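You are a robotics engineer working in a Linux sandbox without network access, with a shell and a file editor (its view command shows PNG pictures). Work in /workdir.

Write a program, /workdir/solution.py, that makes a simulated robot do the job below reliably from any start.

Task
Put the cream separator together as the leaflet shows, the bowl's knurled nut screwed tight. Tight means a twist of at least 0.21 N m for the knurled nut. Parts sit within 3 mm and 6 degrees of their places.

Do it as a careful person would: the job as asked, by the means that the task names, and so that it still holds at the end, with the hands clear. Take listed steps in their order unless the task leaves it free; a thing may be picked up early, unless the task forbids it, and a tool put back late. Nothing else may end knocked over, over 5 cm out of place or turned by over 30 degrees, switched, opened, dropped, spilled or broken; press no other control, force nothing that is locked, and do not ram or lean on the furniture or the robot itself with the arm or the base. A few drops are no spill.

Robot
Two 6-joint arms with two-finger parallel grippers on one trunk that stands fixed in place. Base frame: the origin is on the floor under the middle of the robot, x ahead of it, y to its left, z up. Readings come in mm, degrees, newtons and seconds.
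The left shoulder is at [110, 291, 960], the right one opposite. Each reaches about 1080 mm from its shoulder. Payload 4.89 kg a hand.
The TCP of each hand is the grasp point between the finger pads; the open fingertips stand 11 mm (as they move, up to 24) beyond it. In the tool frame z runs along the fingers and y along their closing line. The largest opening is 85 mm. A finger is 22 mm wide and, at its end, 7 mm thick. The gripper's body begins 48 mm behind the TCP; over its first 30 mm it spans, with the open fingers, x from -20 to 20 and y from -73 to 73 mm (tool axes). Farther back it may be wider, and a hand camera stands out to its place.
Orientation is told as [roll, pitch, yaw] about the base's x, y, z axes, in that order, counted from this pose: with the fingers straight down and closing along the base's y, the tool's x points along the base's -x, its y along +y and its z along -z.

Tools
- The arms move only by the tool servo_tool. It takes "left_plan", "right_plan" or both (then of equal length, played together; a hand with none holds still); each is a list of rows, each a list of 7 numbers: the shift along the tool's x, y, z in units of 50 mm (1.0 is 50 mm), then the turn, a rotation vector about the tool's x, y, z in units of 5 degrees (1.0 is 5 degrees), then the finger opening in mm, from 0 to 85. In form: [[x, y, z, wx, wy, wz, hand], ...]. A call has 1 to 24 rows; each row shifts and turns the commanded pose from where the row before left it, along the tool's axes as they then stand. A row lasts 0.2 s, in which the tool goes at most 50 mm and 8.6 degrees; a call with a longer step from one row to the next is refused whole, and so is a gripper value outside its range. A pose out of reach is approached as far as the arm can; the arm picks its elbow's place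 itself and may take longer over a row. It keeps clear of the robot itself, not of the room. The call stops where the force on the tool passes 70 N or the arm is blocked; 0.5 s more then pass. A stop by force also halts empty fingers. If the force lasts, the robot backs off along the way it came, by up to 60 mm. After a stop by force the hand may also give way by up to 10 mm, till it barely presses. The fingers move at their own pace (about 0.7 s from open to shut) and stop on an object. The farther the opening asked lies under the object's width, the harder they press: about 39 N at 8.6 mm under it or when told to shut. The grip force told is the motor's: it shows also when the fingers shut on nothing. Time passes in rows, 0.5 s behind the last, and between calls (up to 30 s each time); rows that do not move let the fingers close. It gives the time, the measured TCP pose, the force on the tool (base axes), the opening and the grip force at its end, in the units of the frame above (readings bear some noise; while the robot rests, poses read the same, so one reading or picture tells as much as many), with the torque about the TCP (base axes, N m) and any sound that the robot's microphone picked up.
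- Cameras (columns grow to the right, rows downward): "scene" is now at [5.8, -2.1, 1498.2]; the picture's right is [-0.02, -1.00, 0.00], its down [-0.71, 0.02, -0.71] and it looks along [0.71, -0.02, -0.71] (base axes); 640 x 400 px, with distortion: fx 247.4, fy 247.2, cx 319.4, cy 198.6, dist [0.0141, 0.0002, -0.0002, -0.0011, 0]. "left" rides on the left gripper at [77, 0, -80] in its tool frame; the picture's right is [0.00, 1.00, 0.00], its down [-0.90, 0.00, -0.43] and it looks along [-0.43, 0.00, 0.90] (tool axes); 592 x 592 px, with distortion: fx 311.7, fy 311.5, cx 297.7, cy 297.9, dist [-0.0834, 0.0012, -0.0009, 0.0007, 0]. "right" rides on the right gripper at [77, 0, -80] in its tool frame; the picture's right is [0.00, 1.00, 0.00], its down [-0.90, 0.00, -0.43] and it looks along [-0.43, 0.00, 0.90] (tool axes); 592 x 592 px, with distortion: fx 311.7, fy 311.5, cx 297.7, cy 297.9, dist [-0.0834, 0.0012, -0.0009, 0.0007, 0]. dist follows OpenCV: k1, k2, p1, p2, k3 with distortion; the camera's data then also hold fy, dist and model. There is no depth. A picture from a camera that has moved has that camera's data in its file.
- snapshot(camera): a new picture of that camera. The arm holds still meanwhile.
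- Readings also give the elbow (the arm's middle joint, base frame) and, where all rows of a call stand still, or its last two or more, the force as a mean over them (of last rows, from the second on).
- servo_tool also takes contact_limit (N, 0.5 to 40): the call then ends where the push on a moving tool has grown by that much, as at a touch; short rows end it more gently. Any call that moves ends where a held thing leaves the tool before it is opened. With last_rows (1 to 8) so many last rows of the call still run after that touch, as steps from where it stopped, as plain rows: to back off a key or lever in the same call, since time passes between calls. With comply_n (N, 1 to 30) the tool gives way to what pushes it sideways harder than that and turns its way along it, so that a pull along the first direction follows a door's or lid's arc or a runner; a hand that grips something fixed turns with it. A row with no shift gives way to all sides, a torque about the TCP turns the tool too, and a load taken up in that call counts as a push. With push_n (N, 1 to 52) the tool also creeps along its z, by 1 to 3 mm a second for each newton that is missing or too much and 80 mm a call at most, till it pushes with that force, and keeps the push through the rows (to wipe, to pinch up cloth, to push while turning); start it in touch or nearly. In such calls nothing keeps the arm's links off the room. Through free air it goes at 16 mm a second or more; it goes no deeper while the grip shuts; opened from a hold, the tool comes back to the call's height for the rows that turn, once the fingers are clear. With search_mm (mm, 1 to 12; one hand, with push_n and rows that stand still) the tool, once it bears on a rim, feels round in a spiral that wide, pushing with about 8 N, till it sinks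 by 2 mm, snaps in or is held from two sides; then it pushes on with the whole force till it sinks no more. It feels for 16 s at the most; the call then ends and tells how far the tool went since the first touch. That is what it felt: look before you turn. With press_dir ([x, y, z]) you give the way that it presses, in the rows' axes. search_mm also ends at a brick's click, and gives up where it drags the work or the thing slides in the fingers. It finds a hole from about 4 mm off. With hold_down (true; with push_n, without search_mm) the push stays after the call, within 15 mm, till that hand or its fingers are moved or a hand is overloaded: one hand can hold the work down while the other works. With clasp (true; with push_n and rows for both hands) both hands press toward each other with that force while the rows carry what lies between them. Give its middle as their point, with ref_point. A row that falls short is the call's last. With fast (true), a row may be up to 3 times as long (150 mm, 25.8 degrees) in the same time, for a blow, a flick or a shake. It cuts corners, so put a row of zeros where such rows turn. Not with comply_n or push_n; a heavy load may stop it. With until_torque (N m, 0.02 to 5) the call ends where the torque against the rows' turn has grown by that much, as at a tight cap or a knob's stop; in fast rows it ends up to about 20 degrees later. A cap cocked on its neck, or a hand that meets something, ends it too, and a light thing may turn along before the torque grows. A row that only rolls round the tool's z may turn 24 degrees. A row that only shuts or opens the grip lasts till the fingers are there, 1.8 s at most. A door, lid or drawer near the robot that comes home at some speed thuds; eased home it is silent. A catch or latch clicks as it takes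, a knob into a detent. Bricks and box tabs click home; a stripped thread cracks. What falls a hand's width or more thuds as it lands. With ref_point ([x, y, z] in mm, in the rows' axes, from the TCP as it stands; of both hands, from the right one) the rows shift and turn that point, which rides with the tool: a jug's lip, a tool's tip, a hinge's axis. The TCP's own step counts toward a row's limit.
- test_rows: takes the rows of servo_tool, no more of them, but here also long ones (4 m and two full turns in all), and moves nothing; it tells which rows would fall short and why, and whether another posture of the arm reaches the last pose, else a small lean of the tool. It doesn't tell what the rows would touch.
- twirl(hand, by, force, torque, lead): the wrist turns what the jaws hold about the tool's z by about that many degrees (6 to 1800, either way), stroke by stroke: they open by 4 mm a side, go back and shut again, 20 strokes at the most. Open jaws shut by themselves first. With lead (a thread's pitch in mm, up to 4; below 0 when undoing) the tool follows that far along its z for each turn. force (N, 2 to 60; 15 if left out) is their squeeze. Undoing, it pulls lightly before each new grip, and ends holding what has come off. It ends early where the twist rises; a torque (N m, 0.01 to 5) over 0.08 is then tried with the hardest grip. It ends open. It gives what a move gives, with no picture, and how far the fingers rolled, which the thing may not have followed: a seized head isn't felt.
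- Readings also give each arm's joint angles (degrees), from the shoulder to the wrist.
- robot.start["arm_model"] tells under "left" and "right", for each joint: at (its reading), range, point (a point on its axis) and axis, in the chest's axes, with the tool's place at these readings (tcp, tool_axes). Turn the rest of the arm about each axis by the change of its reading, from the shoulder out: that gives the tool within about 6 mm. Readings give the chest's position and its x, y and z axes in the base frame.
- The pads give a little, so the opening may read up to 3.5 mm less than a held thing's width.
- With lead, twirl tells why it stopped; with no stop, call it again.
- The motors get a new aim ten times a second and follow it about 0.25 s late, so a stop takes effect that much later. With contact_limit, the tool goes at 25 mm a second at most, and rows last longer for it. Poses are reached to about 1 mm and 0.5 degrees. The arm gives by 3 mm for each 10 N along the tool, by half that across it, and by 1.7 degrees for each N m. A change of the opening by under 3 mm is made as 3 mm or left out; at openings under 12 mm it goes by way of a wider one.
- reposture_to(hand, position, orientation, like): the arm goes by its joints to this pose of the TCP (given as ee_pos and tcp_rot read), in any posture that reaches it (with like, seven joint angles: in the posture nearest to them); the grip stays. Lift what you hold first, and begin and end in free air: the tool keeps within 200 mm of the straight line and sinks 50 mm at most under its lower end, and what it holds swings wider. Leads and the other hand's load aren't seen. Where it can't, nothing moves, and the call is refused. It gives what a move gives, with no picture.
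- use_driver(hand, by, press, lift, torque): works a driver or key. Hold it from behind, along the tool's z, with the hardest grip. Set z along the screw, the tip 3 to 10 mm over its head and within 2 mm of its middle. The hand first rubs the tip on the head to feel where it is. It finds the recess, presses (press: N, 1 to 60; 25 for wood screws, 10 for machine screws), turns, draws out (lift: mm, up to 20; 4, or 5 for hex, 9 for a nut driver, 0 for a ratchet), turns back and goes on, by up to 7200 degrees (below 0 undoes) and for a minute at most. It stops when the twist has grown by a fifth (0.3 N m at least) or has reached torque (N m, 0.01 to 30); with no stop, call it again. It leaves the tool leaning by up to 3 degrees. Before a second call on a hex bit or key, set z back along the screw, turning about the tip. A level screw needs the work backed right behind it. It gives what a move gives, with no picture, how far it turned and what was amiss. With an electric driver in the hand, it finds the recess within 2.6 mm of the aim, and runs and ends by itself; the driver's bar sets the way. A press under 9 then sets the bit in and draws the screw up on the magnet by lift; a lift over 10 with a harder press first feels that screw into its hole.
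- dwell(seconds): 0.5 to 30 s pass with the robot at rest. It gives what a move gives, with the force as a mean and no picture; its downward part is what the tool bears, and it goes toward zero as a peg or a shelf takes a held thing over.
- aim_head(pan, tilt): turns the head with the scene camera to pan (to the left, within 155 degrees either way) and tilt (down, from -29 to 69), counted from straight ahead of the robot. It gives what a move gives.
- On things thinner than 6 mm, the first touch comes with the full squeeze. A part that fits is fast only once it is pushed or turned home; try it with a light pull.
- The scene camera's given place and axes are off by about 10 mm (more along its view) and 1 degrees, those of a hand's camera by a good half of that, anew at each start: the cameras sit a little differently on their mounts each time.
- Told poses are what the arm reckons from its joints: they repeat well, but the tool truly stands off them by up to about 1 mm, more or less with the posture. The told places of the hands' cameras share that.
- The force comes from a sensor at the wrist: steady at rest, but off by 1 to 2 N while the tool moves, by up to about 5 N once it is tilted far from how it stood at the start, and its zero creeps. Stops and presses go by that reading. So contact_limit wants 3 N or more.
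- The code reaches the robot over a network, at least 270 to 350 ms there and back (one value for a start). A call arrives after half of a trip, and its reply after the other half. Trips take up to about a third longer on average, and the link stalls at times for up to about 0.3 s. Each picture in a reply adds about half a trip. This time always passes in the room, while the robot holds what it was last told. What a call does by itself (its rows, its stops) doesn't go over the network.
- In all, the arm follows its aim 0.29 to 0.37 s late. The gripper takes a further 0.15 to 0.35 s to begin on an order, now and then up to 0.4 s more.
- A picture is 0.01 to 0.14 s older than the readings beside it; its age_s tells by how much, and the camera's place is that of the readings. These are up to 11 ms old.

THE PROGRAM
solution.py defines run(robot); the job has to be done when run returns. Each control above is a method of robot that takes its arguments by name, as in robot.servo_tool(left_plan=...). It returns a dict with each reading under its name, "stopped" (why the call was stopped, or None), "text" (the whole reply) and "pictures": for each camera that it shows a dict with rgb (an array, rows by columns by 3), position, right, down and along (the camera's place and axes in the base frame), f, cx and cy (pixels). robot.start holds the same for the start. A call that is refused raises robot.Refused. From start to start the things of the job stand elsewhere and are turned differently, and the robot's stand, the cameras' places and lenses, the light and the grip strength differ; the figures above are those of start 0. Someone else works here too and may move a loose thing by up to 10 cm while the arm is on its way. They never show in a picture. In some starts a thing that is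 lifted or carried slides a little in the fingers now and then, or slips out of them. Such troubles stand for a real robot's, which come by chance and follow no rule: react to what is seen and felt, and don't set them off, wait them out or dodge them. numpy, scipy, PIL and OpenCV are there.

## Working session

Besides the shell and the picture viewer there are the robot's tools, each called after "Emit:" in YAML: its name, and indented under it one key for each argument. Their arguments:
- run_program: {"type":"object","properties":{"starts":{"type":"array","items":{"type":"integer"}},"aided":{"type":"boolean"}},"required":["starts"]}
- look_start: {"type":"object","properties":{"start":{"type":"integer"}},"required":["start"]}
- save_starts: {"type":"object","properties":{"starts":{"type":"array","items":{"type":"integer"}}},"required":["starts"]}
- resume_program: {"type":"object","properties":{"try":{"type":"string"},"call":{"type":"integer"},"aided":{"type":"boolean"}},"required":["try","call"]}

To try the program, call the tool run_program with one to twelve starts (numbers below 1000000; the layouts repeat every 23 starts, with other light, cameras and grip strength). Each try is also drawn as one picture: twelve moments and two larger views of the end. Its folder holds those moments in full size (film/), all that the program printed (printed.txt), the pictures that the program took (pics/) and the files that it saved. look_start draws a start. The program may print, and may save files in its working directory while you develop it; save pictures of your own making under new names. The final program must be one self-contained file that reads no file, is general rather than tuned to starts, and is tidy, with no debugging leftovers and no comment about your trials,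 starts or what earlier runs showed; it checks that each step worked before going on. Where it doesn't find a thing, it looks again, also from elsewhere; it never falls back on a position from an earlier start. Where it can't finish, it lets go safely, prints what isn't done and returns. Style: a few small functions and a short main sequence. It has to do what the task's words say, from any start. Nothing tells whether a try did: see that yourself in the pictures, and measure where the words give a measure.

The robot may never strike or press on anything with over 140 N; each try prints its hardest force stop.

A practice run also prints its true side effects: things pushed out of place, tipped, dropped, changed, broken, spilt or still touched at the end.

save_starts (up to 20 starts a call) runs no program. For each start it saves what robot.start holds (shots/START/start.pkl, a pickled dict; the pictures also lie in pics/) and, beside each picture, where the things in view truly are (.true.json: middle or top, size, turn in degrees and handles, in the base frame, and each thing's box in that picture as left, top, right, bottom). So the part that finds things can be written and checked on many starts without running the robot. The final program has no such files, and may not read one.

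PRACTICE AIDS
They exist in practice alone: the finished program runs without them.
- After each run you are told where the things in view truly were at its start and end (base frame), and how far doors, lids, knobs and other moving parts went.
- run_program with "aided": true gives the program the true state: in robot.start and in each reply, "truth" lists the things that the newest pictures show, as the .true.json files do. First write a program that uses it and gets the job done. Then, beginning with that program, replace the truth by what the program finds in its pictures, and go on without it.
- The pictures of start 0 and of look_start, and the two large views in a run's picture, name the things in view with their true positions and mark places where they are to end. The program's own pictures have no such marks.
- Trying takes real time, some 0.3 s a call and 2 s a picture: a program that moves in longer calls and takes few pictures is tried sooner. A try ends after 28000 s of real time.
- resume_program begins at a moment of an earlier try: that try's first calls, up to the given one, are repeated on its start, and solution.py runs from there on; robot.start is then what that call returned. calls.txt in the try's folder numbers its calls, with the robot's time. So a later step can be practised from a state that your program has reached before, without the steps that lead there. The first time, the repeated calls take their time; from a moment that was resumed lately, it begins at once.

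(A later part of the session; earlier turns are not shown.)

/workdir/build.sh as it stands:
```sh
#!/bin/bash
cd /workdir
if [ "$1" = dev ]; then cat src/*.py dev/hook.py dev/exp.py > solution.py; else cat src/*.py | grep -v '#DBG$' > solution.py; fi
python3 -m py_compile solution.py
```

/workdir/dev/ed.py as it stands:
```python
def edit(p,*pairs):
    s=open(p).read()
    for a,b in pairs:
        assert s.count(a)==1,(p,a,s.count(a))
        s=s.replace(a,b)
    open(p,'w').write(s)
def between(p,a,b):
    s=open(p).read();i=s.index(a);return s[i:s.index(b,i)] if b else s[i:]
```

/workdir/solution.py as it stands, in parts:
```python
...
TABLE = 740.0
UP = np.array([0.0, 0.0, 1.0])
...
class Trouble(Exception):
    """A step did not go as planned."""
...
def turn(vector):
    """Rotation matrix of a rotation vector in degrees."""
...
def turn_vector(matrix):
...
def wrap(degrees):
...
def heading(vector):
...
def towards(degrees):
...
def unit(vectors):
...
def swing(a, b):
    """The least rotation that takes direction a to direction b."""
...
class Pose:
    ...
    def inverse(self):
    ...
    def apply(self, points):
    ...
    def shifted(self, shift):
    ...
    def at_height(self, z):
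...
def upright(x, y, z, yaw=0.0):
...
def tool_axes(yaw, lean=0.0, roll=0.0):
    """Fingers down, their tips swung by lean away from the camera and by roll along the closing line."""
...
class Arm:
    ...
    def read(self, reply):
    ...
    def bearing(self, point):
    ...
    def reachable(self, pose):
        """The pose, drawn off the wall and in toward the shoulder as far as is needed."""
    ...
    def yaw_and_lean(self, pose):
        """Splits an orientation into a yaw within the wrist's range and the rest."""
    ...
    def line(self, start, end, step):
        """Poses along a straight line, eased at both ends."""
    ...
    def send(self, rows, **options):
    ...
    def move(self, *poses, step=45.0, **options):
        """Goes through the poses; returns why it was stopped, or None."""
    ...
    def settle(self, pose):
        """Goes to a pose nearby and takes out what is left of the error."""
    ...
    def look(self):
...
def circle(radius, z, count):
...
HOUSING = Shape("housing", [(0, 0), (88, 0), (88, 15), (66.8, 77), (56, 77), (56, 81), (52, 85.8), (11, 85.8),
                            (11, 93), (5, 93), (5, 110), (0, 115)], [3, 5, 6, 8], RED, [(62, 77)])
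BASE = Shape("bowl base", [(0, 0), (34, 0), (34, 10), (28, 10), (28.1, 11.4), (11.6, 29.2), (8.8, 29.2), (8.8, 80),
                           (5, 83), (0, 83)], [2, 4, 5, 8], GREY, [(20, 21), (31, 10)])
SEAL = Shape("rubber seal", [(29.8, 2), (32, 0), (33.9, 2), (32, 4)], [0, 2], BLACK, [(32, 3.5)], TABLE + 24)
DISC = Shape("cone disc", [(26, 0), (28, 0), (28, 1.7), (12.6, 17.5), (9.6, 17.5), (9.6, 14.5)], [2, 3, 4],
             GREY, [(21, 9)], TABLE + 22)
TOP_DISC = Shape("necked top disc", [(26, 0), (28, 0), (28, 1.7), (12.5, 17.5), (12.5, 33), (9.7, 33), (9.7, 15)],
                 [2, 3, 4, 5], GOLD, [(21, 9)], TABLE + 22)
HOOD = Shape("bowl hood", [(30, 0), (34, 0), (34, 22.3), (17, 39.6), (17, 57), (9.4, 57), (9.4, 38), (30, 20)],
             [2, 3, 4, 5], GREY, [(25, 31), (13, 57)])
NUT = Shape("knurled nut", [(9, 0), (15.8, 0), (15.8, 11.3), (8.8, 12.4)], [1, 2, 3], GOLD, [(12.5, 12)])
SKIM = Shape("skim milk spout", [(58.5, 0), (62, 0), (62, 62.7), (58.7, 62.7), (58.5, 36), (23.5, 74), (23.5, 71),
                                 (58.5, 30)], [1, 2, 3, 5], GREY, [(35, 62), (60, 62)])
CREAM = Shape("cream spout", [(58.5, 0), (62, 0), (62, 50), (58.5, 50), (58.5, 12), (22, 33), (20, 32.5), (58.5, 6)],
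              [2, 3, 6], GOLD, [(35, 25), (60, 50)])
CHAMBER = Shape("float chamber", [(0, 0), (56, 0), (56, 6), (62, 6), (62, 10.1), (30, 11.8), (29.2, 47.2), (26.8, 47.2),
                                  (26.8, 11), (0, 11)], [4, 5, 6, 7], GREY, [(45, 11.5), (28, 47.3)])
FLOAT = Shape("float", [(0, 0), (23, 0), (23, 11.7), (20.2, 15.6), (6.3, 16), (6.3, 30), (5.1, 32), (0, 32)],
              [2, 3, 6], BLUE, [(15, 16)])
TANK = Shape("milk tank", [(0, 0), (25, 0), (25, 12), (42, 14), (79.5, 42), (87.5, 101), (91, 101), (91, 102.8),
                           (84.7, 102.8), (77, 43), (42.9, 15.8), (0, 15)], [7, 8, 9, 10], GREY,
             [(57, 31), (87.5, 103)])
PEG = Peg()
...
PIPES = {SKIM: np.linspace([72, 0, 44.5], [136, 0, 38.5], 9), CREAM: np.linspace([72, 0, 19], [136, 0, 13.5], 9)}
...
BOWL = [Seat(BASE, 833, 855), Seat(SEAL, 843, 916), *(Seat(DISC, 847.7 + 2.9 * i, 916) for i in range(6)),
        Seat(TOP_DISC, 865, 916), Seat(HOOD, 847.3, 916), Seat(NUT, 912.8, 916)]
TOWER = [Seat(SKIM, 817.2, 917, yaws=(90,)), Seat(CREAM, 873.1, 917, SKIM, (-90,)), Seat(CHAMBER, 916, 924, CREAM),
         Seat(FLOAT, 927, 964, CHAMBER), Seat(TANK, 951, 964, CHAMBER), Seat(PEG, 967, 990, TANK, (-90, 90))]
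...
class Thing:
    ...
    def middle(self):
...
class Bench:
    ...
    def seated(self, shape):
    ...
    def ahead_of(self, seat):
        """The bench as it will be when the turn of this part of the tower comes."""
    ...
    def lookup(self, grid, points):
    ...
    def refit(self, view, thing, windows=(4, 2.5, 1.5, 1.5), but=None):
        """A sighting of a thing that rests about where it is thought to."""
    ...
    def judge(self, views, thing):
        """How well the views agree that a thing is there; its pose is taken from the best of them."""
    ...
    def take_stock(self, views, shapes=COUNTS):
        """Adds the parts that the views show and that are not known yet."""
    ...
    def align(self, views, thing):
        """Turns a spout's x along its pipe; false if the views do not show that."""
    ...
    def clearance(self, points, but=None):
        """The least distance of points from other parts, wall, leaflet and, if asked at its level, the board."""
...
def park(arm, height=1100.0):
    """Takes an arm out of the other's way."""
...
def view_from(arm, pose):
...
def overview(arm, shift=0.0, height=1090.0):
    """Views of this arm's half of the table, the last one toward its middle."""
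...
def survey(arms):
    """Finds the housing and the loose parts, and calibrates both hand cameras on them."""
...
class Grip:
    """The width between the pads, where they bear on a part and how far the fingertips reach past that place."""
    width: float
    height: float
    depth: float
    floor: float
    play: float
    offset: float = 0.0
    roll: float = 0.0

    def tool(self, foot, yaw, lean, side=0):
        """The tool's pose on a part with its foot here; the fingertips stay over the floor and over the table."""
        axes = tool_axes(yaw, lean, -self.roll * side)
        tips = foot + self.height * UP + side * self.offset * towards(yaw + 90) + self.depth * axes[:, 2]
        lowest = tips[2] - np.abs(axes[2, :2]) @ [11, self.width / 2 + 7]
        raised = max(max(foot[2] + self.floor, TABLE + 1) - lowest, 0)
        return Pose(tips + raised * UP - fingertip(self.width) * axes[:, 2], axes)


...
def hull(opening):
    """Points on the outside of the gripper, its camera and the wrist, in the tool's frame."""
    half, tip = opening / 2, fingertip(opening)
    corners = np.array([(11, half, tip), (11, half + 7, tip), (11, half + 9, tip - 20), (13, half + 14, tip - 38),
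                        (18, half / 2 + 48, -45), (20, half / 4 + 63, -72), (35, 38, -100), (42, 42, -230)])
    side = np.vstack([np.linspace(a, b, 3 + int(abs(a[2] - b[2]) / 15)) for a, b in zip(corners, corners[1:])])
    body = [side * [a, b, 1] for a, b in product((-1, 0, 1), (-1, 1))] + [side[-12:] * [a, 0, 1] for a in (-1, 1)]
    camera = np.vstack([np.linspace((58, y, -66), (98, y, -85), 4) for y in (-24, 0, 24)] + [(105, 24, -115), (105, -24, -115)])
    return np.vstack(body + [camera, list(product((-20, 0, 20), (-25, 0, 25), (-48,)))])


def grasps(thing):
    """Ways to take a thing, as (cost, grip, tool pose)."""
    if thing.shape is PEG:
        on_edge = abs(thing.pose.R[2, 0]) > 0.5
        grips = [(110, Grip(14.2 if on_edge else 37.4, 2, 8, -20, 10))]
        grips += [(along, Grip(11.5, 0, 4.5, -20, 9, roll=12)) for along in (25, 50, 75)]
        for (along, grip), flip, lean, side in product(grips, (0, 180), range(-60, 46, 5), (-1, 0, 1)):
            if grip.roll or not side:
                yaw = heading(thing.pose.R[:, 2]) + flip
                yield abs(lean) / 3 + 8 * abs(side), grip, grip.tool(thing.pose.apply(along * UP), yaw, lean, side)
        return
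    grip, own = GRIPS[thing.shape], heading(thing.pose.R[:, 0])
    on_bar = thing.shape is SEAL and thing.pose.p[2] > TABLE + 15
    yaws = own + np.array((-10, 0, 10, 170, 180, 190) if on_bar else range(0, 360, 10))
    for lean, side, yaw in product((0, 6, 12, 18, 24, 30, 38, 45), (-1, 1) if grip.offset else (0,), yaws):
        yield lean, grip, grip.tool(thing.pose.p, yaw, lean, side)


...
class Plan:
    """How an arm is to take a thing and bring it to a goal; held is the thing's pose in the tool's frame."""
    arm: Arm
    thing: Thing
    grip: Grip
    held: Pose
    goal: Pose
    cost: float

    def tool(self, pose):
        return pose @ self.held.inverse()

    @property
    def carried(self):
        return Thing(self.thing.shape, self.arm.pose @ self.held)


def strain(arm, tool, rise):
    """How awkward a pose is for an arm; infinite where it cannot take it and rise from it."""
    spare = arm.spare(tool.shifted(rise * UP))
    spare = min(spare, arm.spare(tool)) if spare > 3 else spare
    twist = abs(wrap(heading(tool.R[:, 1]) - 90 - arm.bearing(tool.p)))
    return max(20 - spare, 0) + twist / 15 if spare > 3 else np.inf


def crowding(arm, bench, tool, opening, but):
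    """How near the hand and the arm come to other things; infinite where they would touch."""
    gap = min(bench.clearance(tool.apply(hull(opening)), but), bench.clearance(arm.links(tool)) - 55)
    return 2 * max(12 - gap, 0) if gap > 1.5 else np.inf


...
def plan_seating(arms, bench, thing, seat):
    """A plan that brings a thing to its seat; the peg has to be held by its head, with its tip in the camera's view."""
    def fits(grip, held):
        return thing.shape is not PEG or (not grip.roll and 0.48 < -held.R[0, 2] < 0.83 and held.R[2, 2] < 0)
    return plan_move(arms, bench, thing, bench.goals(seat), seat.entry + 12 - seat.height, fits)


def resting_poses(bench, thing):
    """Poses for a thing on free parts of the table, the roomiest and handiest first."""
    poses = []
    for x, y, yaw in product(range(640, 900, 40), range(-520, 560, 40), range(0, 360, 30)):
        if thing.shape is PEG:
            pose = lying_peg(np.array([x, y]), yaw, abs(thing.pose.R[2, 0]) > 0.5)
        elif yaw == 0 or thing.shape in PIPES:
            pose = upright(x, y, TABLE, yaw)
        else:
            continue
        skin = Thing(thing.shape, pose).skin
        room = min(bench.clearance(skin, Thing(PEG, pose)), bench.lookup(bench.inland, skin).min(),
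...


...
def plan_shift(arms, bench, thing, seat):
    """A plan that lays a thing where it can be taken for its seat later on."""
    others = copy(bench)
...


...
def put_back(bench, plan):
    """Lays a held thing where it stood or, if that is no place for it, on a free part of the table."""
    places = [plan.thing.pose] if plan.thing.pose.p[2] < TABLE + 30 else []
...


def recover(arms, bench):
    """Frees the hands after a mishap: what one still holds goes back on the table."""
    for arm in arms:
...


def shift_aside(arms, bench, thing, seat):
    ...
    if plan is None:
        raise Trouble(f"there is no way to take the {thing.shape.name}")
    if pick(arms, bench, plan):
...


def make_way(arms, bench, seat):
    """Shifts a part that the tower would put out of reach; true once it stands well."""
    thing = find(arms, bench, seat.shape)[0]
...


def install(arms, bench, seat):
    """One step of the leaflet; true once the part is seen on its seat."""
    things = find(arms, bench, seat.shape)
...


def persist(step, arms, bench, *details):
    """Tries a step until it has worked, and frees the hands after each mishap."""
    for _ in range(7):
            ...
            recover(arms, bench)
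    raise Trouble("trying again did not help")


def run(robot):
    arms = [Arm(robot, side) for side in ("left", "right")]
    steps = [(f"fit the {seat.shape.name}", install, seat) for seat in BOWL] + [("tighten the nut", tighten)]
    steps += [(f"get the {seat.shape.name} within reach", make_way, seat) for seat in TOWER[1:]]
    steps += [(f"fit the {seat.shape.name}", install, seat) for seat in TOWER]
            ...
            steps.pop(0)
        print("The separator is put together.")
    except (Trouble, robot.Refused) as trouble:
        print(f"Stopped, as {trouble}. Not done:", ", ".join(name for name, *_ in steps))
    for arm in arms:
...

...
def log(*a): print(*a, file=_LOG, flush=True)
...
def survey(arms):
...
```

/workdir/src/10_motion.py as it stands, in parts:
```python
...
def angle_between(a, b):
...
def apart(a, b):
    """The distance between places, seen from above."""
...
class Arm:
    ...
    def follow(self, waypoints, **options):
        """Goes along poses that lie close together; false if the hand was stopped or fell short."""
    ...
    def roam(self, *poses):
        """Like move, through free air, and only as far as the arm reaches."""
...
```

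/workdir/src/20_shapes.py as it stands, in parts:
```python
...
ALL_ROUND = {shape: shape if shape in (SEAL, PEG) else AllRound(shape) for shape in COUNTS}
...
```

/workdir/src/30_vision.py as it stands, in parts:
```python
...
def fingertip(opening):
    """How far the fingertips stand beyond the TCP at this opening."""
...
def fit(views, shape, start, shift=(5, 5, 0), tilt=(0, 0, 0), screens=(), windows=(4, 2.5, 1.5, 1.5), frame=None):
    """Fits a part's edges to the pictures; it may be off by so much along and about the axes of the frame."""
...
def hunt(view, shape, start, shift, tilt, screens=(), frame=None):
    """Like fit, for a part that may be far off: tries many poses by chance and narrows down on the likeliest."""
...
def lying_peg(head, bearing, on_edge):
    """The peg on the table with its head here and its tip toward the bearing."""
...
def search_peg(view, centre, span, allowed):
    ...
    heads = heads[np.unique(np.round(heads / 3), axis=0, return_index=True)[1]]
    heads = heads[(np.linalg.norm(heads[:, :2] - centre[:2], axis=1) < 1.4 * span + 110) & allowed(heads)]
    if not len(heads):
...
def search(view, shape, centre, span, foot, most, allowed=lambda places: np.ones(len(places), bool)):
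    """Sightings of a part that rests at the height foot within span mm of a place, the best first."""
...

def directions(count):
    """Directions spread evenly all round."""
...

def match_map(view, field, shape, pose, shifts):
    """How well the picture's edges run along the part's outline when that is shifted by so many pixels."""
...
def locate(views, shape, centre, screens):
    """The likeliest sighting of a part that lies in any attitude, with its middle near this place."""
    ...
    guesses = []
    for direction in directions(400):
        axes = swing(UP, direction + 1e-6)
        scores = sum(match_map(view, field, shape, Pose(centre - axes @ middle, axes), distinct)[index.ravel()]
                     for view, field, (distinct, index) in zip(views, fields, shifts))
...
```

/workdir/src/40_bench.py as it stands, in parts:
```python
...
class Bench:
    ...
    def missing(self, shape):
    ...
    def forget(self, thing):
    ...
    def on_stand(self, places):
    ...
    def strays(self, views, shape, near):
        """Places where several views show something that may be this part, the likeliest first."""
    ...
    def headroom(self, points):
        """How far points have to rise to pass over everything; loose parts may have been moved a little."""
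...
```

```bash
cd /workdir && cat > src/50_hands.py <<'E'


# ---------------------------------------------------------------- planning a move

@dataclass
class Grip:
    """The width between the pads, where they bear on a part and how far the fingertips reach past that place."""
    width: float
    height: float
    depth: float
    floor: float
    play: float
    offset: float = 0.0
    roll: float = 0.0

    def tool(self, yaw, lean, side=0):
        """The tool's pose in the part's frame, with the fingertips no lower than the floor."""
        axes = tool_axes(yaw, lean, -self.roll * side)
        tips = self.height * UP + side * self.offset * towards(yaw + 90) + self.depth * axes[:, 2]
        tool = Pose(tips - fingertip(self.width) * axes[:, 2], axes)
        return tool.shifted(max(self.floor - self.lowest(tool), 0) * UP)

    def lowest(self, tool):
        """The height of the lowest corner of the fingertips."""
        return tool.apply(fingertip(self.width) * UP)[2] - np.abs(tool.R[2, :2]) @ [11, self.width / 2 + 7]


GRIPS = {BASE: Grip(17.6, 62, 14, 35, 20), SEAL: Grip(6, 2, 4.5, -8, 9, 31.8, 15), DISC: Grip(56, 1, 4, -8, 12),
         TOP_DISC: Grip(25, 26, 7, 18, 16), HOOD: Grip(34, 49, 8, 40, 18), NUT: Grip(31.6, 8, 6, 1.5, 14),
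         SKIM: Grip(4.5, 55, 5, 45, 10, 60.3), CREAM: Grip(4.8, 42, 7, 28, 12, 60.3),
         CHAMBER: Grip(59.2, 32, 12, 14, 16), FLOAT: Grip(12.8, 25, 7, 17.5, 10),
         TANK: Grip(7.5, 88, 14, 62, 20, 84.6, 13)}
FLAT_GRIPS = {DISC: replace(GRIPS[DISC], floor=-0.7), SEAL: replace(GRIPS[SEAL], floor=-1)}
GIRTH_GRIPS = {shape: Grip(2 * shape.radius, height, 8, -np.inf, 15)
               for shape, height in {BASE: 5, DISC: 1, TOP_DISC: 1, HOOD: 11, NUT: 6, FLOAT: 6}.items()}
BOWL_GRIP, PIPE_GRIP = Grip(68, 12, 9, -5, 17), Grip(18.5, 0, 8, -8, 30)
CAMERA_BOX = np.array([(x, y, z) for x, z in ((58, -66), (71, -72), (85, -79), (98, -85), (105, -115))
                       for y in (-24, 0, 24)])
FLANGE, NUT_DOWN = 850.0, 906.5
PITCH, TWIST = 1.5, 0.35


def hull(opening):
    """Points on the outside of the gripper, its camera and the wrist, in the tool's frame."""
    half, tip = opening / 2, fingertip(opening)
    corners = np.array([(11, half, tip), (11, half + 7, tip), (11, half + 9, tip - 20), (13, half + 14, tip - 38),
                        (18, half / 2 + 48, -45), (20, half / 4 + 63, -72), (35, 38, -100), (42, 42, -230)])
    side = np.vstack([np.linspace(a, b, 3 + int(abs(a[2] - b[2]) / 15)) for a, b in zip(corners, corners[1:])])
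    body = [side * [a, b, 1] for a, b in product((-1, 0, 1), (-1, 1))] + [side[-12:] * [a, 0, 1] for a in (-1, 1)]
    return np.vstack(body + [CAMERA_BOX, list(product((-20, 0, 20), (-25, 0, 25), (-48,)))])


def peg_grasps(peg):
    """The lying peg is taken by its head or, to be laid elsewhere, by its shaft."""
    grips = [(along, Grip(11.5, 0, 4.5, 0, 9, roll=12)) for along in (25, 50, 75)]
    if not peg.fallen:
        grips.append((110, Grip(14.2 if abs(peg.pose.R[2, 0]) > 0.5 else 37.4, 2, 8, 0, 10)))
    for (along, grip), flip, lean, side in product(grips, (0, 180), range(-60, 46, 5), (-1, 0, 1)):
        place = peg.pose.apply(along * UP)
        if grip.roll or not side:
            tool = replace(grip, floor=TABLE + 1 - place[2]).tool(heading(peg.pose.R[:, 2]) + flip, lean, side)
            yield abs(lean) / 3 + 8 * abs(side), grip, tool.shifted(place)


def fallen_grasps(thing):
    """A fallen part is taken from any side, where it is usually held or round its widest place."""
    usual, ground = GRIPS[thing.shape], max(thing.skin[:, 2].min(), TABLE)
    ways = [(usual, lean) for lean in (range(-45, 46, 15) if usual.offset else range(-90, 91, 10))]
    if thing.shape in GIRTH_GRIPS:
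        ways += [(GIRTH_GRIPS[thing.shape], lean) for lean in range(50, 311, 10)]
    for (grip, lean), side, yaw in product(ways, (-1, 1) if usual.offset else (0,), range(0, 360, 15)):
        tool = thing.pose @ grip.tool(yaw, lean, side)
        sunk = max(ground + 0.5 - grip.lowest(tool), 0)
        if sunk < min(grip.depth - 2, 5):
            cost = angle_between(tool.R[:, 2], -UP) / 3 + 40 * abs(tool.R[2, 1]) + 2 * sunk
            yield cost, grip, tool.shifted(sunk * UP)


def standing_grasps(thing, bench):
    """A standing part is taken from above; the seal on its bar only where it hangs free."""
    raised = thing.pose.p[2] > BOARD + 6
    grip = GRIPS[thing.shape] if raised else FLAT_GRIPS.get(thing.shape, GRIPS[thing.shape])
    on_bar = thing.shape is SEAL and raised and bench.on_stand(thing.pose.p)
    yaws = (-10, 0, 10, 170, 180, 190) if on_bar else range(0, 360, 10)
    leans = (0,) if thing.shape in FLAT_GRIPS and not raised else (0, 6, 12, 18, 24, 30, 38, 45)
    for lean, side, yaw in product(leans, (-1, 1) if grip.offset else (0,), yaws):
        yield lean, grip, thing.pose @ grip.tool(yaw, lean, side)


def grasps(thing, bench):
    """Ways to take a thing, as (cost, grip, tool pose)."""
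    if thing.shape is PEG:
        return peg_grasps(thing)
    return fallen_grasps(thing) if thing.fallen else standing_grasps(thing, bench)


@dataclass
class Plan:
    """How an arm is to take a thing and bring it to a goal; held is the thing's pose in the tool's frame."""
    arm: Arm
    thing: Thing
    grip: Grip
    held: Pose
    goal: Pose
    cost: float

    def tool(self, pose):
        return pose @ self.held.inverse()

    @property
    def carried(self):
        return Thing(self.thing.shape, self.arm.pose @ self.held)


def strain(arm, tool, rise):
    """How awkward a pose is for an arm; infinite where it cannot take it and rise from it."""
    if tool.R[2, 2] > -0.3 or tool.apply(CAMERA_BOX)[:, 2].min() < TABLE + 10:
        return np.inf
    spare = arm.spare(tool.shifted(rise * UP))
    spare = min(spare, arm.spare(tool)) if spare > 3 else spare
    twist = abs(wrap(heading(tool.R[:, 1]) - 90 - arm.bearing(tool.p)))
    return max(20 - spare, 0) + twist / 15 if spare > 3 else np.inf


def crowding(arm, bench, tool, opening, but):
    """How near the hand and the arm come to other things; infinite where they would touch."""
    points = hull(opening)
    gap = min(bench.clearance(tool.apply(points), but), bench.clearance(arm.links(tool)) - 55,
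              tool.apply(points[points[:, 2] < -30])[:, 2].min() - TABLE)
    return 2 * max(12 - gap, 0) if gap > 1.5 else np.inf


def staleness(arm, bench, tool):
    """A way that was tried in vain counts against those like it."""
    return 15 * sum(other is arm and np.linalg.norm(turn_vector(axes.T @ tool.R)) < 25 for other, axes in bench.tried)


def plan_move(arms, bench, thing, goals, rise):
    """The easiest way to take a thing and to bring it down from rise mm above one of goals(grip, held)."""
    def ending(goal):
        askew = 0 if thing.shape is PEG else 2 * angle_between(goal.R[:, 2], UP)
        return askew + strain(arm, goal @ held.inverse(), rise)

    lift = 45 if thing.middle[2] < TABLE + 70 else rise
    ways = [(cost + strain(arm, tool, lift), arm, grip, tool) for cost, grip, tool in grasps(thing, bench)
            for arm in arms]
    best = Plan(None, thing, None, None, None, np.inf)
    for cost, arm, grip, tool in sorted(ways, key=lambda way: way[0]):
        if cost >= best.cost:
            break
        held, opening = tool.inverse() @ thing.pose, grip.width + grip.play
        goal = min(goals(grip, held), key=ending, default=None)
        if goal is None or (cost := cost + ending(goal) + staleness(arm, bench, tool)) >= best.cost:
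            continue
        cost += crowding(arm, bench, tool, opening, thing)
        if cost < best.cost and apart(goal.p, bench.housing.pose.p) > 50:
            cost += crowding(arm, bench, goal @ held.inverse(), opening, thing)
        if cost < best.cost:
            best = Plan(arm, thing, grip, held, goal, cost)
    return best if best.arm else None


def plan_seating(arms, bench, thing, seat):
    """A plan that brings a thing to its seat; the peg has to be held by its head, with its tip in the camera's view."""
    def goals(grip, held):
        fits = thing.shape is not PEG or (not grip.roll and 0.48 < -held.R[0, 2] < 0.83 and held.R[2, 2] < 0)
        return bench.goals(seat) if fits else []
    return None if thing.fallen else plan_move(arms, bench, thing, goals, seat.entry + 12 - seat.height)


def resting_places(bench, thing):
    """Poses for a thing on free parts of the table, the roomiest and handiest first."""
    poses = []
    for x, y, yaw in product(range(640, 900, 40), range(-520, 560, 40), range(0, 360, 30)):
        if thing.shape is PEG:
            pose = lying_peg(np.array([x, y]), yaw, abs(thing.pose.R[2, 0]) > 0.5)
        elif yaw == 0 or thing.shape in PIPES:
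            pose = upright(x, y, TABLE, yaw)
        else:
            continue
        skin = Thing(thing.shape, pose).skin
        room = min(bench.clearance(skin), bench.lookup(bench.inland, skin).min(),
                   apart(pose.p, bench.housing.pose.p) - 170)
        if room > 15:
            poses.append((apart(pose.p, thing.pose.p) / 10 - min(room, 70 if thing.fallen else 45), pose))
    return [pose for _, pose in sorted(poses, key=lambda pair: pair[0])]


def ways_down(thing, place, held):
    """The poses in which a thing so held may be put down at a place: upright, or else askew, to fall upright."""
    if thing.shape is PEG:
        return [place]
    fingers, poses = held.R[2], []
    leans = (70, 60, 50, 40, 25) if thing.fallen else (90,)
    for tilt in sorted({max(angle_between(fingers, -UP) - lean, 0) for lean in leans}):
        tipped = Thing(thing.shape, Pose(0 * UP, turn(tilt * unit(np.cross(fingers, -UP)))))
        lowered = tipped.pose.shifted((8 * (tilt > 0) - tipped.skin[:, 2].min()) * UP - tipped.middle * [1, 1, 0])
        poses += [place @ upright(0, 0, 0, yaw) @ lowered for yaw in range(0, 1 if thing.shape in PIPES else 360, 20)]
    return poses


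def plan_shift(arms, bench, thing, seat):
    """A plan that lays a thing where it can be taken for its seat later on."""
    if not plan_move(arms, bench, thing, lambda grip, held: [thing.pose], 45):
        return None
    others, plans = copy(bench), []
    others.loose, others.tried = [other for other in bench.loose if other is not thing], []
    later = others.ahead_of(seat) if seat in TOWER else others
    for place in resting_places(others, thing)[:120]:
        if any(apart(place.p, plan.goal.p) < 80 for plan in plans):
            continue
        onward = plan_seating(arms, later, Thing(thing.shape, place), seat)
        if onward and onward.cost < 45:
            plans += filter(None, [plan_move(arms, bench, thing, lambda grip, held: ways_down(thing, place, held), 45)])
        if len(plans) == 4 or any(not Thing(thing.shape, plan.goal).fallen for plan in plans):
            break
    return min(plans, key=lambda plan: plan.cost, default=None)
E
cat > src/60_work.py <<'E'


# ---------------------------------------------------------------- moving a part

def clear_over(arm, bench, pose):
    """The pose, raised until the arm, the hand and what it holds are over everything."""
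    load = hull(arm.opening)
    if arm.hold:
        load = np.vstack([load, Thing(arm.hold.thing.shape, arm.hold.held).skin])
    for _ in range(4):
        pose = arm.reachable(pose)
        links = (arm.links(pose)[:, None] + circle(45, -40, 6)).reshape(-1, 3)
        rise = bench.headroom(np.vstack([pose.apply(load), links]))
        if rise < 2:
            break
        pose = pose.shifted(rise * UP)
    return arm.reachable(pose)


def travel(arm, bench, goal):
    """Goes up, across and down to the goal, as high as is needed to pass over everything."""
    way = [clear_over(arm, bench, pose) for pose in [arm.pose] + arm.line(arm.pose, goal, 40)]
    heights = ndimage.maximum_filter1d([pose.p[2] for pose in way], 3)
    heights = np.minimum(np.maximum.accumulate(heights), np.maximum.accumulate(heights[::-1])[::-1])
    way = [arm.reachable(pose.at_height(z)) for pose, z in zip(way, heights)]
    lifted = arm.reachable(arm.pose.shifted(min(heights[0] - arm.pose.p[2], 40) * UP))
    if not arm.follow(arm.line(arm.pose, lifted, 45) + way[:1] + way + way[-1:] + arm.line(way[-1], goal, 45)):
        raise Trouble("the hand lost its load or did not get through")


def spot(arm, bench, thing):
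    """Takes a close look at a thing; true if it stands as it was thought to."""
    view, before, level = arm.look(), copy(thing), thing.pose.p[2]
    seen = bench.refit(view, thing)
    if seen.worth < 0.6:
        for other in search(view, thing.shape, thing.middle, 15, level, 1):
            pose = other.pose if thing.shape is PEG else Pose(other.pose.at_height(level).p, thing.pose.R)
            seen = max(seen, bench.refit(view, Thing(thing.shape, pose), but=thing), key=lambda s: s.worth)
    log('spot', thing.shape.name, seen.pose.p, seen.pose.p - thing.pose.p, round(seen.match, 2), round(seen.colour, 2), round(seen.share, 2)) #DBG
    if seen.worth < 0.4:
        bench.forget(thing)
        return False
    thing.pose = seen.pose
    bench.align([view], thing)
    return np.linalg.norm(thing.skin - before.skin, axis=1).max() < 8


def check_hold(plan):
    """Makes sure that the part is still in the hand and notes how it sits there; returns the picture."""
    arm, (shape, pose) = plan.arm, plan.carried
    if not plan.gripped:
        raise Trouble(f"the {shape.name} is not in the hand")
    if plan.thing.fallen:
        return None
    view, pads = arm.look(), arm.pose @ upright(0, 0, fingertip(plan.grip.width) - plan.grip.depth)
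    freedom = ((4, 1, 6), (8, 12, 6)) if plan.grip.offset else ((4, 0.3, 6), (0.5, 12, 0.5))
    seen = hunt(view, shape, pose, *freedom, frame=pads)
    log('hold', shape.name, seen.pose.p - pose.p, turn_vector(seen.pose.R @ pose.R.T), round(seen.match, 2), round(seen.colour, 2), round(seen.share, 2)) #DBG
    if seen.match < 0.3:
        raise Trouble(f"the {shape.name} is not seen in the hand")
    plan.held = arm.pose.inverse() @ (Pose(seen.pose.p, pose.R) if shape is SEAL else seen.pose)
    return view


def pick(arms, bench, plan):
    """Takes the planned thing; false if it turns out to stand elsewhere."""
    arm, thing, grip = plan.arm, plan.thing, plan.grip
    log('plan', thing.shape.name, arm.side, round(thing.tilt), *arm.yaw_and_lean(plan.tool(thing.pose)), '->', *arm.yaw_and_lean(plan.tool(plan.goal)), plan.goal.p, round(Thing(thing.shape, plan.goal).tilt), 'cost', round(plan.cost), grip.width) #DBG
    park(arms[arm is arms[0]])
    tool = plan.tool(thing.pose)
    rise = max(thing.skin[:, 2].max() - tool.apply(hull(grip.width))[:, 2].min(), 0) + 8
    arm.opening = 85.0
    travel(arm, bench, arm.reachable(tool.shifted((rise + 20) * UP)))
    if not thing.fallen and not spot(arm, bench, thing):
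        return False
    tool = plan.tool(thing.pose)
    bench.forget(thing)
    bench.tried.append((arm, tool.R))
    arm.grip(grip.width + grip.play)
    ahead = tool @ upright(0, 0, -35) if thing.fallen else tool.shifted(rise * UP)
    if not arm.move(ahead, tool, step=5.0, contact_limit=5):
        raise Trouble(f"the fingers met something on the way to the {thing.shape.name}")
    arm.settle(tool)
    arm.grip(grip.width - 12)
    held = arm.pose.inverse() @ thing.pose
    plan.held = held.shifted([0, plan.held.p[1] - held.p[1], 0])
    arm.hold = plan
    if not arm.move(arm.pose.shifted(30 * UP), step=6.0):
        raise Trouble(f"the {thing.shape.name} did not come up")
    check_hold(plan)
    return True


def release(plan, top):
    """Lets go and rises until the fingertips are over this height."""
    arm = plan.arm
    arm.grip(plan.grip.width + plan.grip.play)
    arm.hold = None
    rise = max(top - arm.pose.apply(hull(arm.opening))[:, 2].min(), 0)
    arm.move(arm.pose.shifted((rise + 3) * UP), step=10.0)
    arm.opening = 85.0
    arm.roam(arm.pose.shifted(30 * UP))
    arm.grip(85)


def lay_down(bench, plan):
    """Sets the held thing down at the plan's goal; if that is askew, it has to be looked for again."""
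    arm, thing = plan.arm, Thing(plan.thing.shape, plan.goal)
    travel(arm, bench, arm.reachable(plan.tool(plan.goal).shifted(30 * UP)))
    with suppress(Trouble):
        check_hold(plan)
    arm.move(*(plan.tool(plan.goal).shifted(rise * UP) for rise in (22, -4)), step=2.0, contact_limit=3)
    release(plan, thing.skin[:, 2].max())
    bench.loose.append(thing)
    if plan.thing.fallen:
        bench.forget(thing)


def aim(bench, plan, seat):
    """Looks at the held part and at what guides it; returns the tool's pose with the part on its seat."""
    view, guide = check_hold(plan), bench.seated(seat.guide)
    seen = fit([view], *guide, (1, 1, 0), screens=[plan.carried] + [t for t in bench.stack if t is not guide])
    log('  guide', guide.shape.name, seen.pose.p - guide.pose.p, round(seen.match, 2), round(seen.share, 2)) #DBG
    centre = seen.pose.p if seen.worth > 0.55 else guide.pose.p
    if seat.guide is not HOUSING and seat.shape is not PEG:
        centre = (centre + bench.housing.pose.p) / 2
    return plan.tool(Pose(np.r_[centre[:2], seat.height], plan.goal.R))


def insert(bench, plan, seat):
    """Lowers the held part until it is home, or as far as the fingers may go."""
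    arm, above = plan.arm, seat.entry - seat.height
    travel(arm, bench, plan.tool(plan.goal).shifted((above + 10) * UP))
    for attempt in range(4):
        home = aim(bench, plan, seat)
        floor = max(FLANGE, seat.height) if seat.shape in (SEAL, DISC) else TABLE
        short = max(floor - home.apply(hull(plan.grip.width))[:, 2].min(), -4)
        arm.settle(home.shifted((above + 4) * UP))
        if short >= above - 30 or arm.move(home.shifted((max(short, 0) + 8) * UP), step=4.0, contact_limit=5):
            arm.move(home.shifted(short * UP), step=1.5, contact_limit=4)
        if arm.pose.p[2] - home.p[2] > max(short, 0) + 2 and attempt and plan.gripped:
            arm.send([[0] * 6] * 3, push_n=6, search_mm=3, press_dir=(-arm.pose.R[2]).tolist())
            arm.move(arm.pose.at_height(home.p[2] + short), step=1.5, contact_limit=4)
        log('put', seat.shape.name, plan.carried.pose.p, 'over seat', round(arm.pose.p[2] - home.p[2], 1), 'short', round(short, 1), arm.force) #DBG
        if not plan.gripped or arm.pose.p[2] - home.p[2] < max(short, 0) + 2:
            return
        arm.move(arm.pose.at_height(home.p[2] + above + 8), step=6.0)
    raise Trouble(f"the {seat.shape.name} does not go in")


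def sits(bench, thing, seat):
    """Whether a thing is where its seat is; a spout may still be turned."""
    goal = bench.goals(seat)[0]
    turned = abs(wrap(2 * (heading(thing.pose.R[:, 0]) - heading(goal.R[:, 0])))) / 2 if thing.shape is PEG else 0
    return apart(thing.pose.p, goal.p) < 2.5 and -6 < thing.pose.p[2] - goal.p[2] < 3 and max(thing.tilt, turned) < 4.5


def over_seat(arm, bench, seat, yaw):
    """A pose from which the hand's camera sees a seat."""
    place = bench.goals(seat)[0].p + (seat.shape.height + 50) * UP
    return clear_over(arm, bench, Pose(place, tool_axes(arm.bearing(place) + yaw)))


def check_seated(arm, bench, seat, goal):
    """Looks at how the part sits, from more sides if in doubt, and enters it as seated."""
    shape, views = seat.shape, []
    screens = [thing for thing in bench.stack if thing.shape in (BASE, CHAMBER, TANK)]
    for yaw in (0, 80, -80):
        views.append(view_from(arm, over_seat(arm, bench, seat, yaw)) if yaw else arm.look())
        seen = max((fit(views, shape, goal.shifted(rise * UP), (1, 1, 3), (2, 2, 3), screens) for rise in (0, 3, 6, -3)),
                   key=lambda sighting: sighting.worth)
        log('sits', shape.name, seen.pose.p - goal.p, turn_vector(seen.pose.R @ goal.R.T), round(seen.match, 2), round(seen.colour, 2), round(seen.share, 2)) #DBG
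        if seen.worth > 0.3 and sits(bench, Thing(shape, seen.pose), seat):
            bench.stack.append(Thing(shape, Pose(seen.pose.at_height(seat.height).p, goal.R)))
            return True
    bench.last_seen[shape] = goal.p
    if seen.worth > 0.5:
        bench.loose.append(Thing(shape, seen.pose))
    raise Trouble(f"the {shape.name} does not sit right")


def true_pipe(arms, bench, seat):
    """True if a seated spout's pipe is seen to point its way; if not, it is turned there."""
    def on_pipe(yaw):
        return upright(*goal.p, yaw) @ PIPE_GRIP.tool(180, 0).shifted(PIPES[seat.shape][5])

    spout, goal = bench.seated(seat.shape), bench.goals(seat)[0]
    due = heading(goal.R[:, 0])
    arm, other = arms if due > 0 else arms[::-1]
    park(other)
    arm.opening = 85.0
    travel(arm, bench, arm.reachable(on_pipe(due).shifted(70 * UP)))
    if not bench.align([arm.look()], spout):
        raise Trouble(f"the pipe of the {seat.shape.name} is not seen")
    yaw = due + wrap(heading(spout.pose.R[:, 0]) - due)
    if abs(yaw - due) < 2.5:
        return True
    arm.grip(PIPE_GRIP.width + PIPE_GRIP.play)
    if not arm.move(on_pipe(yaw).shifted(60 * UP), on_pipe(yaw), step=5.0, contact_limit=5):
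        raise Trouble(f"the fingers met something on the way to the pipe of the {seat.shape.name}")
    arm.grip(PIPE_GRIP.width - 4)
    arm.move(*map(on_pipe, np.linspace(yaw, due, 6)), step=3.0, contact_limit=8)
    arm.grip(PIPE_GRIP.width + PIPE_GRIP.play)
    arm.move(arm.pose.shifted(70 * UP), step=10.0)
    return False


def true_pipes(arms, bench):
    built = [thing.shape for thing in bench.stack]
    return all([true_pipe(arms, bench, seat) for seat in TOWER if seat.shape in PIPES and seat.shape in built])


# ---------------------------------------------------------------- the nut

def hold_bowl(arm, bench):
    """Takes the bowl from the side, so that it cannot spin with the nut."""
    foot, table = bench.seated(BASE).pose.p, copy(bench)
    table.stack = []
    ways = [(abs(lean - 58) + abs(yaw) / 3, BOWL_GRIP.tool(arm.bearing(foot) + yaw, lean).shifted(foot))
            for lean, yaw in product((52, 58, 64), range(-60, 61, 10))]
    tool = min(ways, key=lambda way: way[0] + strain(arm, way[1], 0) + crowding(arm, table, way[1], 85, None))[1]
    log('tighten', arm.side, *arm.yaw_and_lean(tool)) #DBG
    arm.opening = 85.0
    travel(arm, bench, tool @ upright(0, 0, -65))
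    if not arm.move(tool, step=5.0, contact_limit=5):
        raise Trouble("the hand cannot get at the bowl")
    arm.settle(tool)
    arm.grip(BOWL_GRIP.width - 12)
    if abs(arm.width - BOWL_GRIP.width) > 4:
        raise Trouble("the bowl is not in the hand")


def screw_nut(arm, bench):
    """Turns the nut until the wrist feels it tight and the camera sees it down on the hood."""
    def on_nut():
        return Pose(nut.pose.p + (3 + fingertip(GRIPS[NUT].width)) * UP, tool_axes(arm.bearing(nut.pose.p)))

    nut, stiff = bench.seated(NUT), False
    for _ in range(8):
        arm.opening = 85.0
        travel(arm, bench, on_nut().shifted(35 * UP))
        view = arm.look()
        seen = max((fit([view], NUT, nut.pose.shifted(rise * UP), (1, 1, 3), (2, 2, 0)) for rise in range(-3, 5)),
                   key=lambda sighting: sighting.worth)
        log('nut', seen.pose.p, turn_vector(seen.pose.R @ nut.pose.R.T), round(seen.match, 2), round(seen.worth, 2), stiff) #DBG
        nut.pose = upright(*seen.pose.p) if seen.worth > 0.4 else nut.pose
        if stiff and nut.pose.p[2] < NUT_DOWN:
            return
        arm.grip(GRIPS[NUT].width + 16)
        arm.move(on_nut(), step=5.0, contact_limit=6)
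        arm.settle(on_nut())
        height = arm.pose.p[2]
        if stiff:
            arm.read(arm.robot.twirl(hand=arm.side, by=-120, lead=-PITCH, force=40))
        arm.read(arm.robot.twirl(hand=arm.side, by=840, lead=PITCH, torque=TWIST))
        stiff = "torque" in (arm.reply["stopped"] or "")
        nut.pose = nut.pose.shifted(min(arm.pose.p[2] - height, 0) * UP)
        arm.opening = GRIPS[NUT].width + 20
        arm.move(arm.pose.shifted(20 * UP), step=10.0)
    raise Trouble("the nut does not come tight")


def tighten(arms, bench):
    """One hand holds the bowl while the other screws the nut down."""
    turner, holder = sorted(arms, key=lambda arm: apart(arm.base, bench.housing.pose.p))
    park(turner)
    try:
        hold_bowl(holder, bench)
        screw_nut(turner, bench)
    finally:
        park(turner)
        holder.grip(85)
        holder.move(holder.pose @ upright(0, 0, -65), step=10.0)
        holder.move((holder.pose @ upright(0, 0, -40)).shifted(40 * UP))
    return True
E
cat > src/90_main.py <<'E'


# ---------------------------------------------------------------- finding what is missing

def views_round(arms, bench, shape, place):
    """Views of a place from three sides, from high enough to pass over the part that may lie there."""
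    arm, other = arms if place[1] > bench.housing.pose.p[1] else arms[::-1]
    park(other)
    arm.opening, views = 85.0, []
    for yaw in (-100, 0, 100):
        axes = tool_axes(arm.bearing(place) + yaw + 25 * np.sin(bench.searches), 15)
        pose = clear_over(arm, bench, Pose(np.r_[place[:2], TABLE + 25] - 80 * axes[:, 2], axes))
        travel(arm, bench, arm.reachable(pose.shifted((shape.radius + shape.height / 2) * UP)))
        views.append(arm.look())
    return views


def as_at_rest(thing):
    """A located part, set upright and on the table or the board if it is nearly so."""
    if thing.shape is SEAL and thing.tilt > 90:
        thing.pose = thing.pose @ Pose(SEAL.height * UP, turn([180, 0, 0]))
    if thing.shape is not PEG and not thing.fallen:
        x, y, z = thing.pose.p
        thing.pose = upright(x, y, next((level for level in (TABLE, BOARD) if abs(z - level) < 3.5), z))
    return thing


def look_round(arms, bench, shape, place):
    """Looks for a missing part near a place, however it may lie."""
    for _ in range(2):
        views = views_round(arms, bench, shape, place)
        bench.take_stock(views, [shape], 0.55)
        places = bench.strays(views, shape, place) if bench.missing(shape) else []
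        if not places or apart(places[0], place) < 60:
            break
        place = places[0]
    for place in places[:2]:
        seen = locate(views, ALL_ROUND[shape], place, bench.things)
        thing = as_at_rest(Thing(shape, seen.pose))
        log('located', shape.name, thing.middle, round(Thing(shape, seen.pose).tilt), seen.pose.p, round(seen.match, 2), round(seen.colour, 2), round(seen.share, 2)) #DBG
        known = any(other.shape is shape and apart(other.middle, thing.middle) < 10 for other in bench.things)
        if seen.match > 0.33 and seen.colour > 0.4 and not known:
            bench.align(views, thing)
            return bench.loose.append(thing)


def look_again(arms, bench, shape):
    """Looks the whole table over from new places, and then more closely at what may be the missing part."""
    views, height = [], max(1060, *(thing.skin[:, 2].max() + 60 for thing in bench.things))
    for arm in arms:
        park(arm, height)
    for arm in arms:
        views += overview(arm, 60 * np.sin(2.4 * bench.searches + 0.5), height)
        park(arm, height)
    bench.loose = [thing for thing in bench.loose if thing.fallen or bench.judge(views, thing, unseen=1) > 0.35]
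    bench.take_stock(views)
    for place in bench.strays(views, shape, bench.last_seen.get(shape, bench.housing.middle))[:3]:
        if bench.missing(shape):
            look_round(arms, bench, shape, place)


def find(arms, bench, shape):
    """The loose parts of this shape, the nearest to the housing first; none while one of them is missing."""
    if bench.missing(shape) and shape in bench.last_seen:
        look_round(arms, bench, shape, bench.last_seen[shape])
    if bench.missing(shape):
        look_again(arms, bench, shape)
        bench.searches += 1
    things = [thing for thing in bench.loose if thing.shape is shape and not bench.missing(shape)]
    return sorted(things, key=lambda thing: (not thing.fallen, apart(thing.pose.p, bench.housing.pose.p)))


# ---------------------------------------------------------------- the job

def put_back(bench, plan):
    """Lays a held thing where it stood or, if that is no place for it, on a free part of the table."""
    thing = plan.thing
    places = [thing.pose] if thing.pose.p[2] < TABLE + 30 and not thing.fallen else []
    for place in places + resting_places(bench, thing):
        for pose in ways_down(thing, place, plan.held):
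            tool = plan.tool(pose)
            if strain(plan.arm, tool, 30) < np.inf and crowding(plan.arm, bench, tool, plan.arm.width, thing) < np.inf:
                plan.goal = pose
                return lay_down(bench, plan)
    raise Trouble(f"there is no place for the {thing.shape.name}")


def recover(arms, bench):
    """Frees the hands after a mishap: what one still holds goes back on the table."""
    for arm in arms:
        if arm.hold and arm.width > arm.hold.grip.width - 3.5:
            put_back(bench, arm.hold)
        elif arm.hold:
            bench.last_seen[arm.hold.thing.shape], arm.hold = arm.hold.carried.middle, None
        if arm.pose.p[2] < 1090:
            arm.move(arm.reachable(arm.pose.shifted(60 * UP)), step=10.0)
        arm.grip(85)


def shift_aside(arms, bench, thing, seat):
    plan = plan_shift(arms, bench, thing, seat)
    if plan is None:
        bench.forget(thing)
        raise Trouble(f"there is no way to take the {thing.shape.name}")
    if pick(arms, bench, plan):
        lay_down(bench, plan)


def make_way(arms, bench, seat):
    """Shifts a part that the tower would put out of reach; true once it stands well."""
    for thing in find(arms, bench, seat.shape):
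        return plan_seating(arms, bench.ahead_of(seat), thing, seat) or shift_aside(arms, bench, thing, seat)
    raise Trouble(f"the {seat.shape.name} is not to be found")


def install(arms, bench, seat):
    """One step of the leaflet; true once the part is seen on its seat."""
    things, goal = find(arms, bench, seat.shape), bench.goals(seat)[0]
    for thing in things:
        if sits(bench, thing, seat):
            bench.forget(thing)
    if bench.missing(seat.shape):
        if apart(bench.last_seen.get(seat.shape, 0 * UP), goal.p) > 40:
            raise Trouble(f"the {seat.shape.name} is not to be found")
        park(arms[0])
        travel(arms[1], bench, over_seat(arms[1], bench, seat, 0))
        return check_seated(arms[1], bench, seat, goal)
    plan = plan_seating(arms, bench, things[0], seat)
    if plan is None:
        return shift_aside(arms, bench, things[0], seat)
    if not pick(arms, bench, plan):
        return False
    insert(bench, plan, seat)
    release(plan, max(seat.entry, seat.height + seat.shape.height))
    return check_seated(plan.arm, bench, seat, plan.goal)


def persist(step, arms, bench, *details):
    """Tries a step until it has worked, and frees the hands after each mishap."""
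    bench.tried, shaken = [], False
    for _ in range(10):
        try:
            if shaken:
                recover(arms, bench)
            shaken = False
            if step(arms, bench, *details):
                return
        except (Trouble, arms[0].robot.Refused) as trouble:
            print("Mishap:", trouble)
            log('MISHAP', trouble) #DBG
            shaken = True
    raise Trouble("trying again did not help")


def leaflet():
    """The steps of the job, each as its name, its function and what else that takes."""
    steps = [(f"fit the {seat.shape.name}", install, seat) for seat in BOWL] + [("tighten the nut", tighten)]
    steps += [(f"get the {seat.shape.name} within reach", make_way, seat) for seat in TOWER[1:]]
    for seat in TOWER:
        steps.append((f"fit the {seat.shape.name}", install, seat))
        if seat.shape in PIPES:
            steps.append((f"point the {seat.shape.name}", true_pipes))
    return steps


def run(robot):
    arms, steps = [Arm(robot, side) for side in ("left", "right")], leaflet()
    try:
        bench = survey(arms)
        while steps:
            _, step, *details = steps[0]
            persist(step, arms, bench, *details)
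            steps.pop(0)
        print("The separator is put together.")
    except (Trouble, robot.Refused) as trouble:
        print(f"Stopped, as {trouble}. Not done:", ", ".join(name for name, *_ in steps))
    for arm in arms:
        if arm.hold:
            arm.move(arm.pose.at_height(TABLE), step=3.0, contact_limit=4)
            release(arm.hold, arm.pose.p[2] + 30)
        park(arm)
E
cat > /tmp/e5.py <<'E'
import sys; sys.path.insert(0,'dev')
from ed import *
edit('src/50_hands.py',('''        return Thing(self.thing.shape, self.arm.pose @ self.held)
''','''        return Thing(self.thing.shape, self.arm.pose @ self.held)

    @property
    def gripped(self):
        return -3.5 < self.arm.width - self.grip.width < 3
'''))
p='src/30_vision.py'
edit(p,(between(p,"def directions","def match_map"),'''def attitudes(count):
    """Attitudes whose z axes are spread evenly all round, and whose x axes are level."""
    tilts = np.degrees(np.arccos(np.linspace(1, -1, count)))
    return [turn(137.5 * i * UP) @ turn([tilt, 0, 0]) for i, tilt in enumerate(tilts)]


'''),
('''    for direction in directions(400):
        axes = swing(UP, direction + 1e-6)
''','''    for axes in attitudes(400):
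'''),
("& allowed(heads)]","& allowed(heads)]"))
E
python3 /tmp/e5.py; ./build.sh dev; python3 -m pyflakes solution.py 2>&1 | head; awk 'length>120 && !/#DBG$/{print FILENAME": "FNR}' src/*.py
```

```text
python3.13: No module named pyflakes
src/20_shapes.py: 104
src/20_shapes.py: 133
src/30_vision.py: 213
src/60_work.py: 170
```

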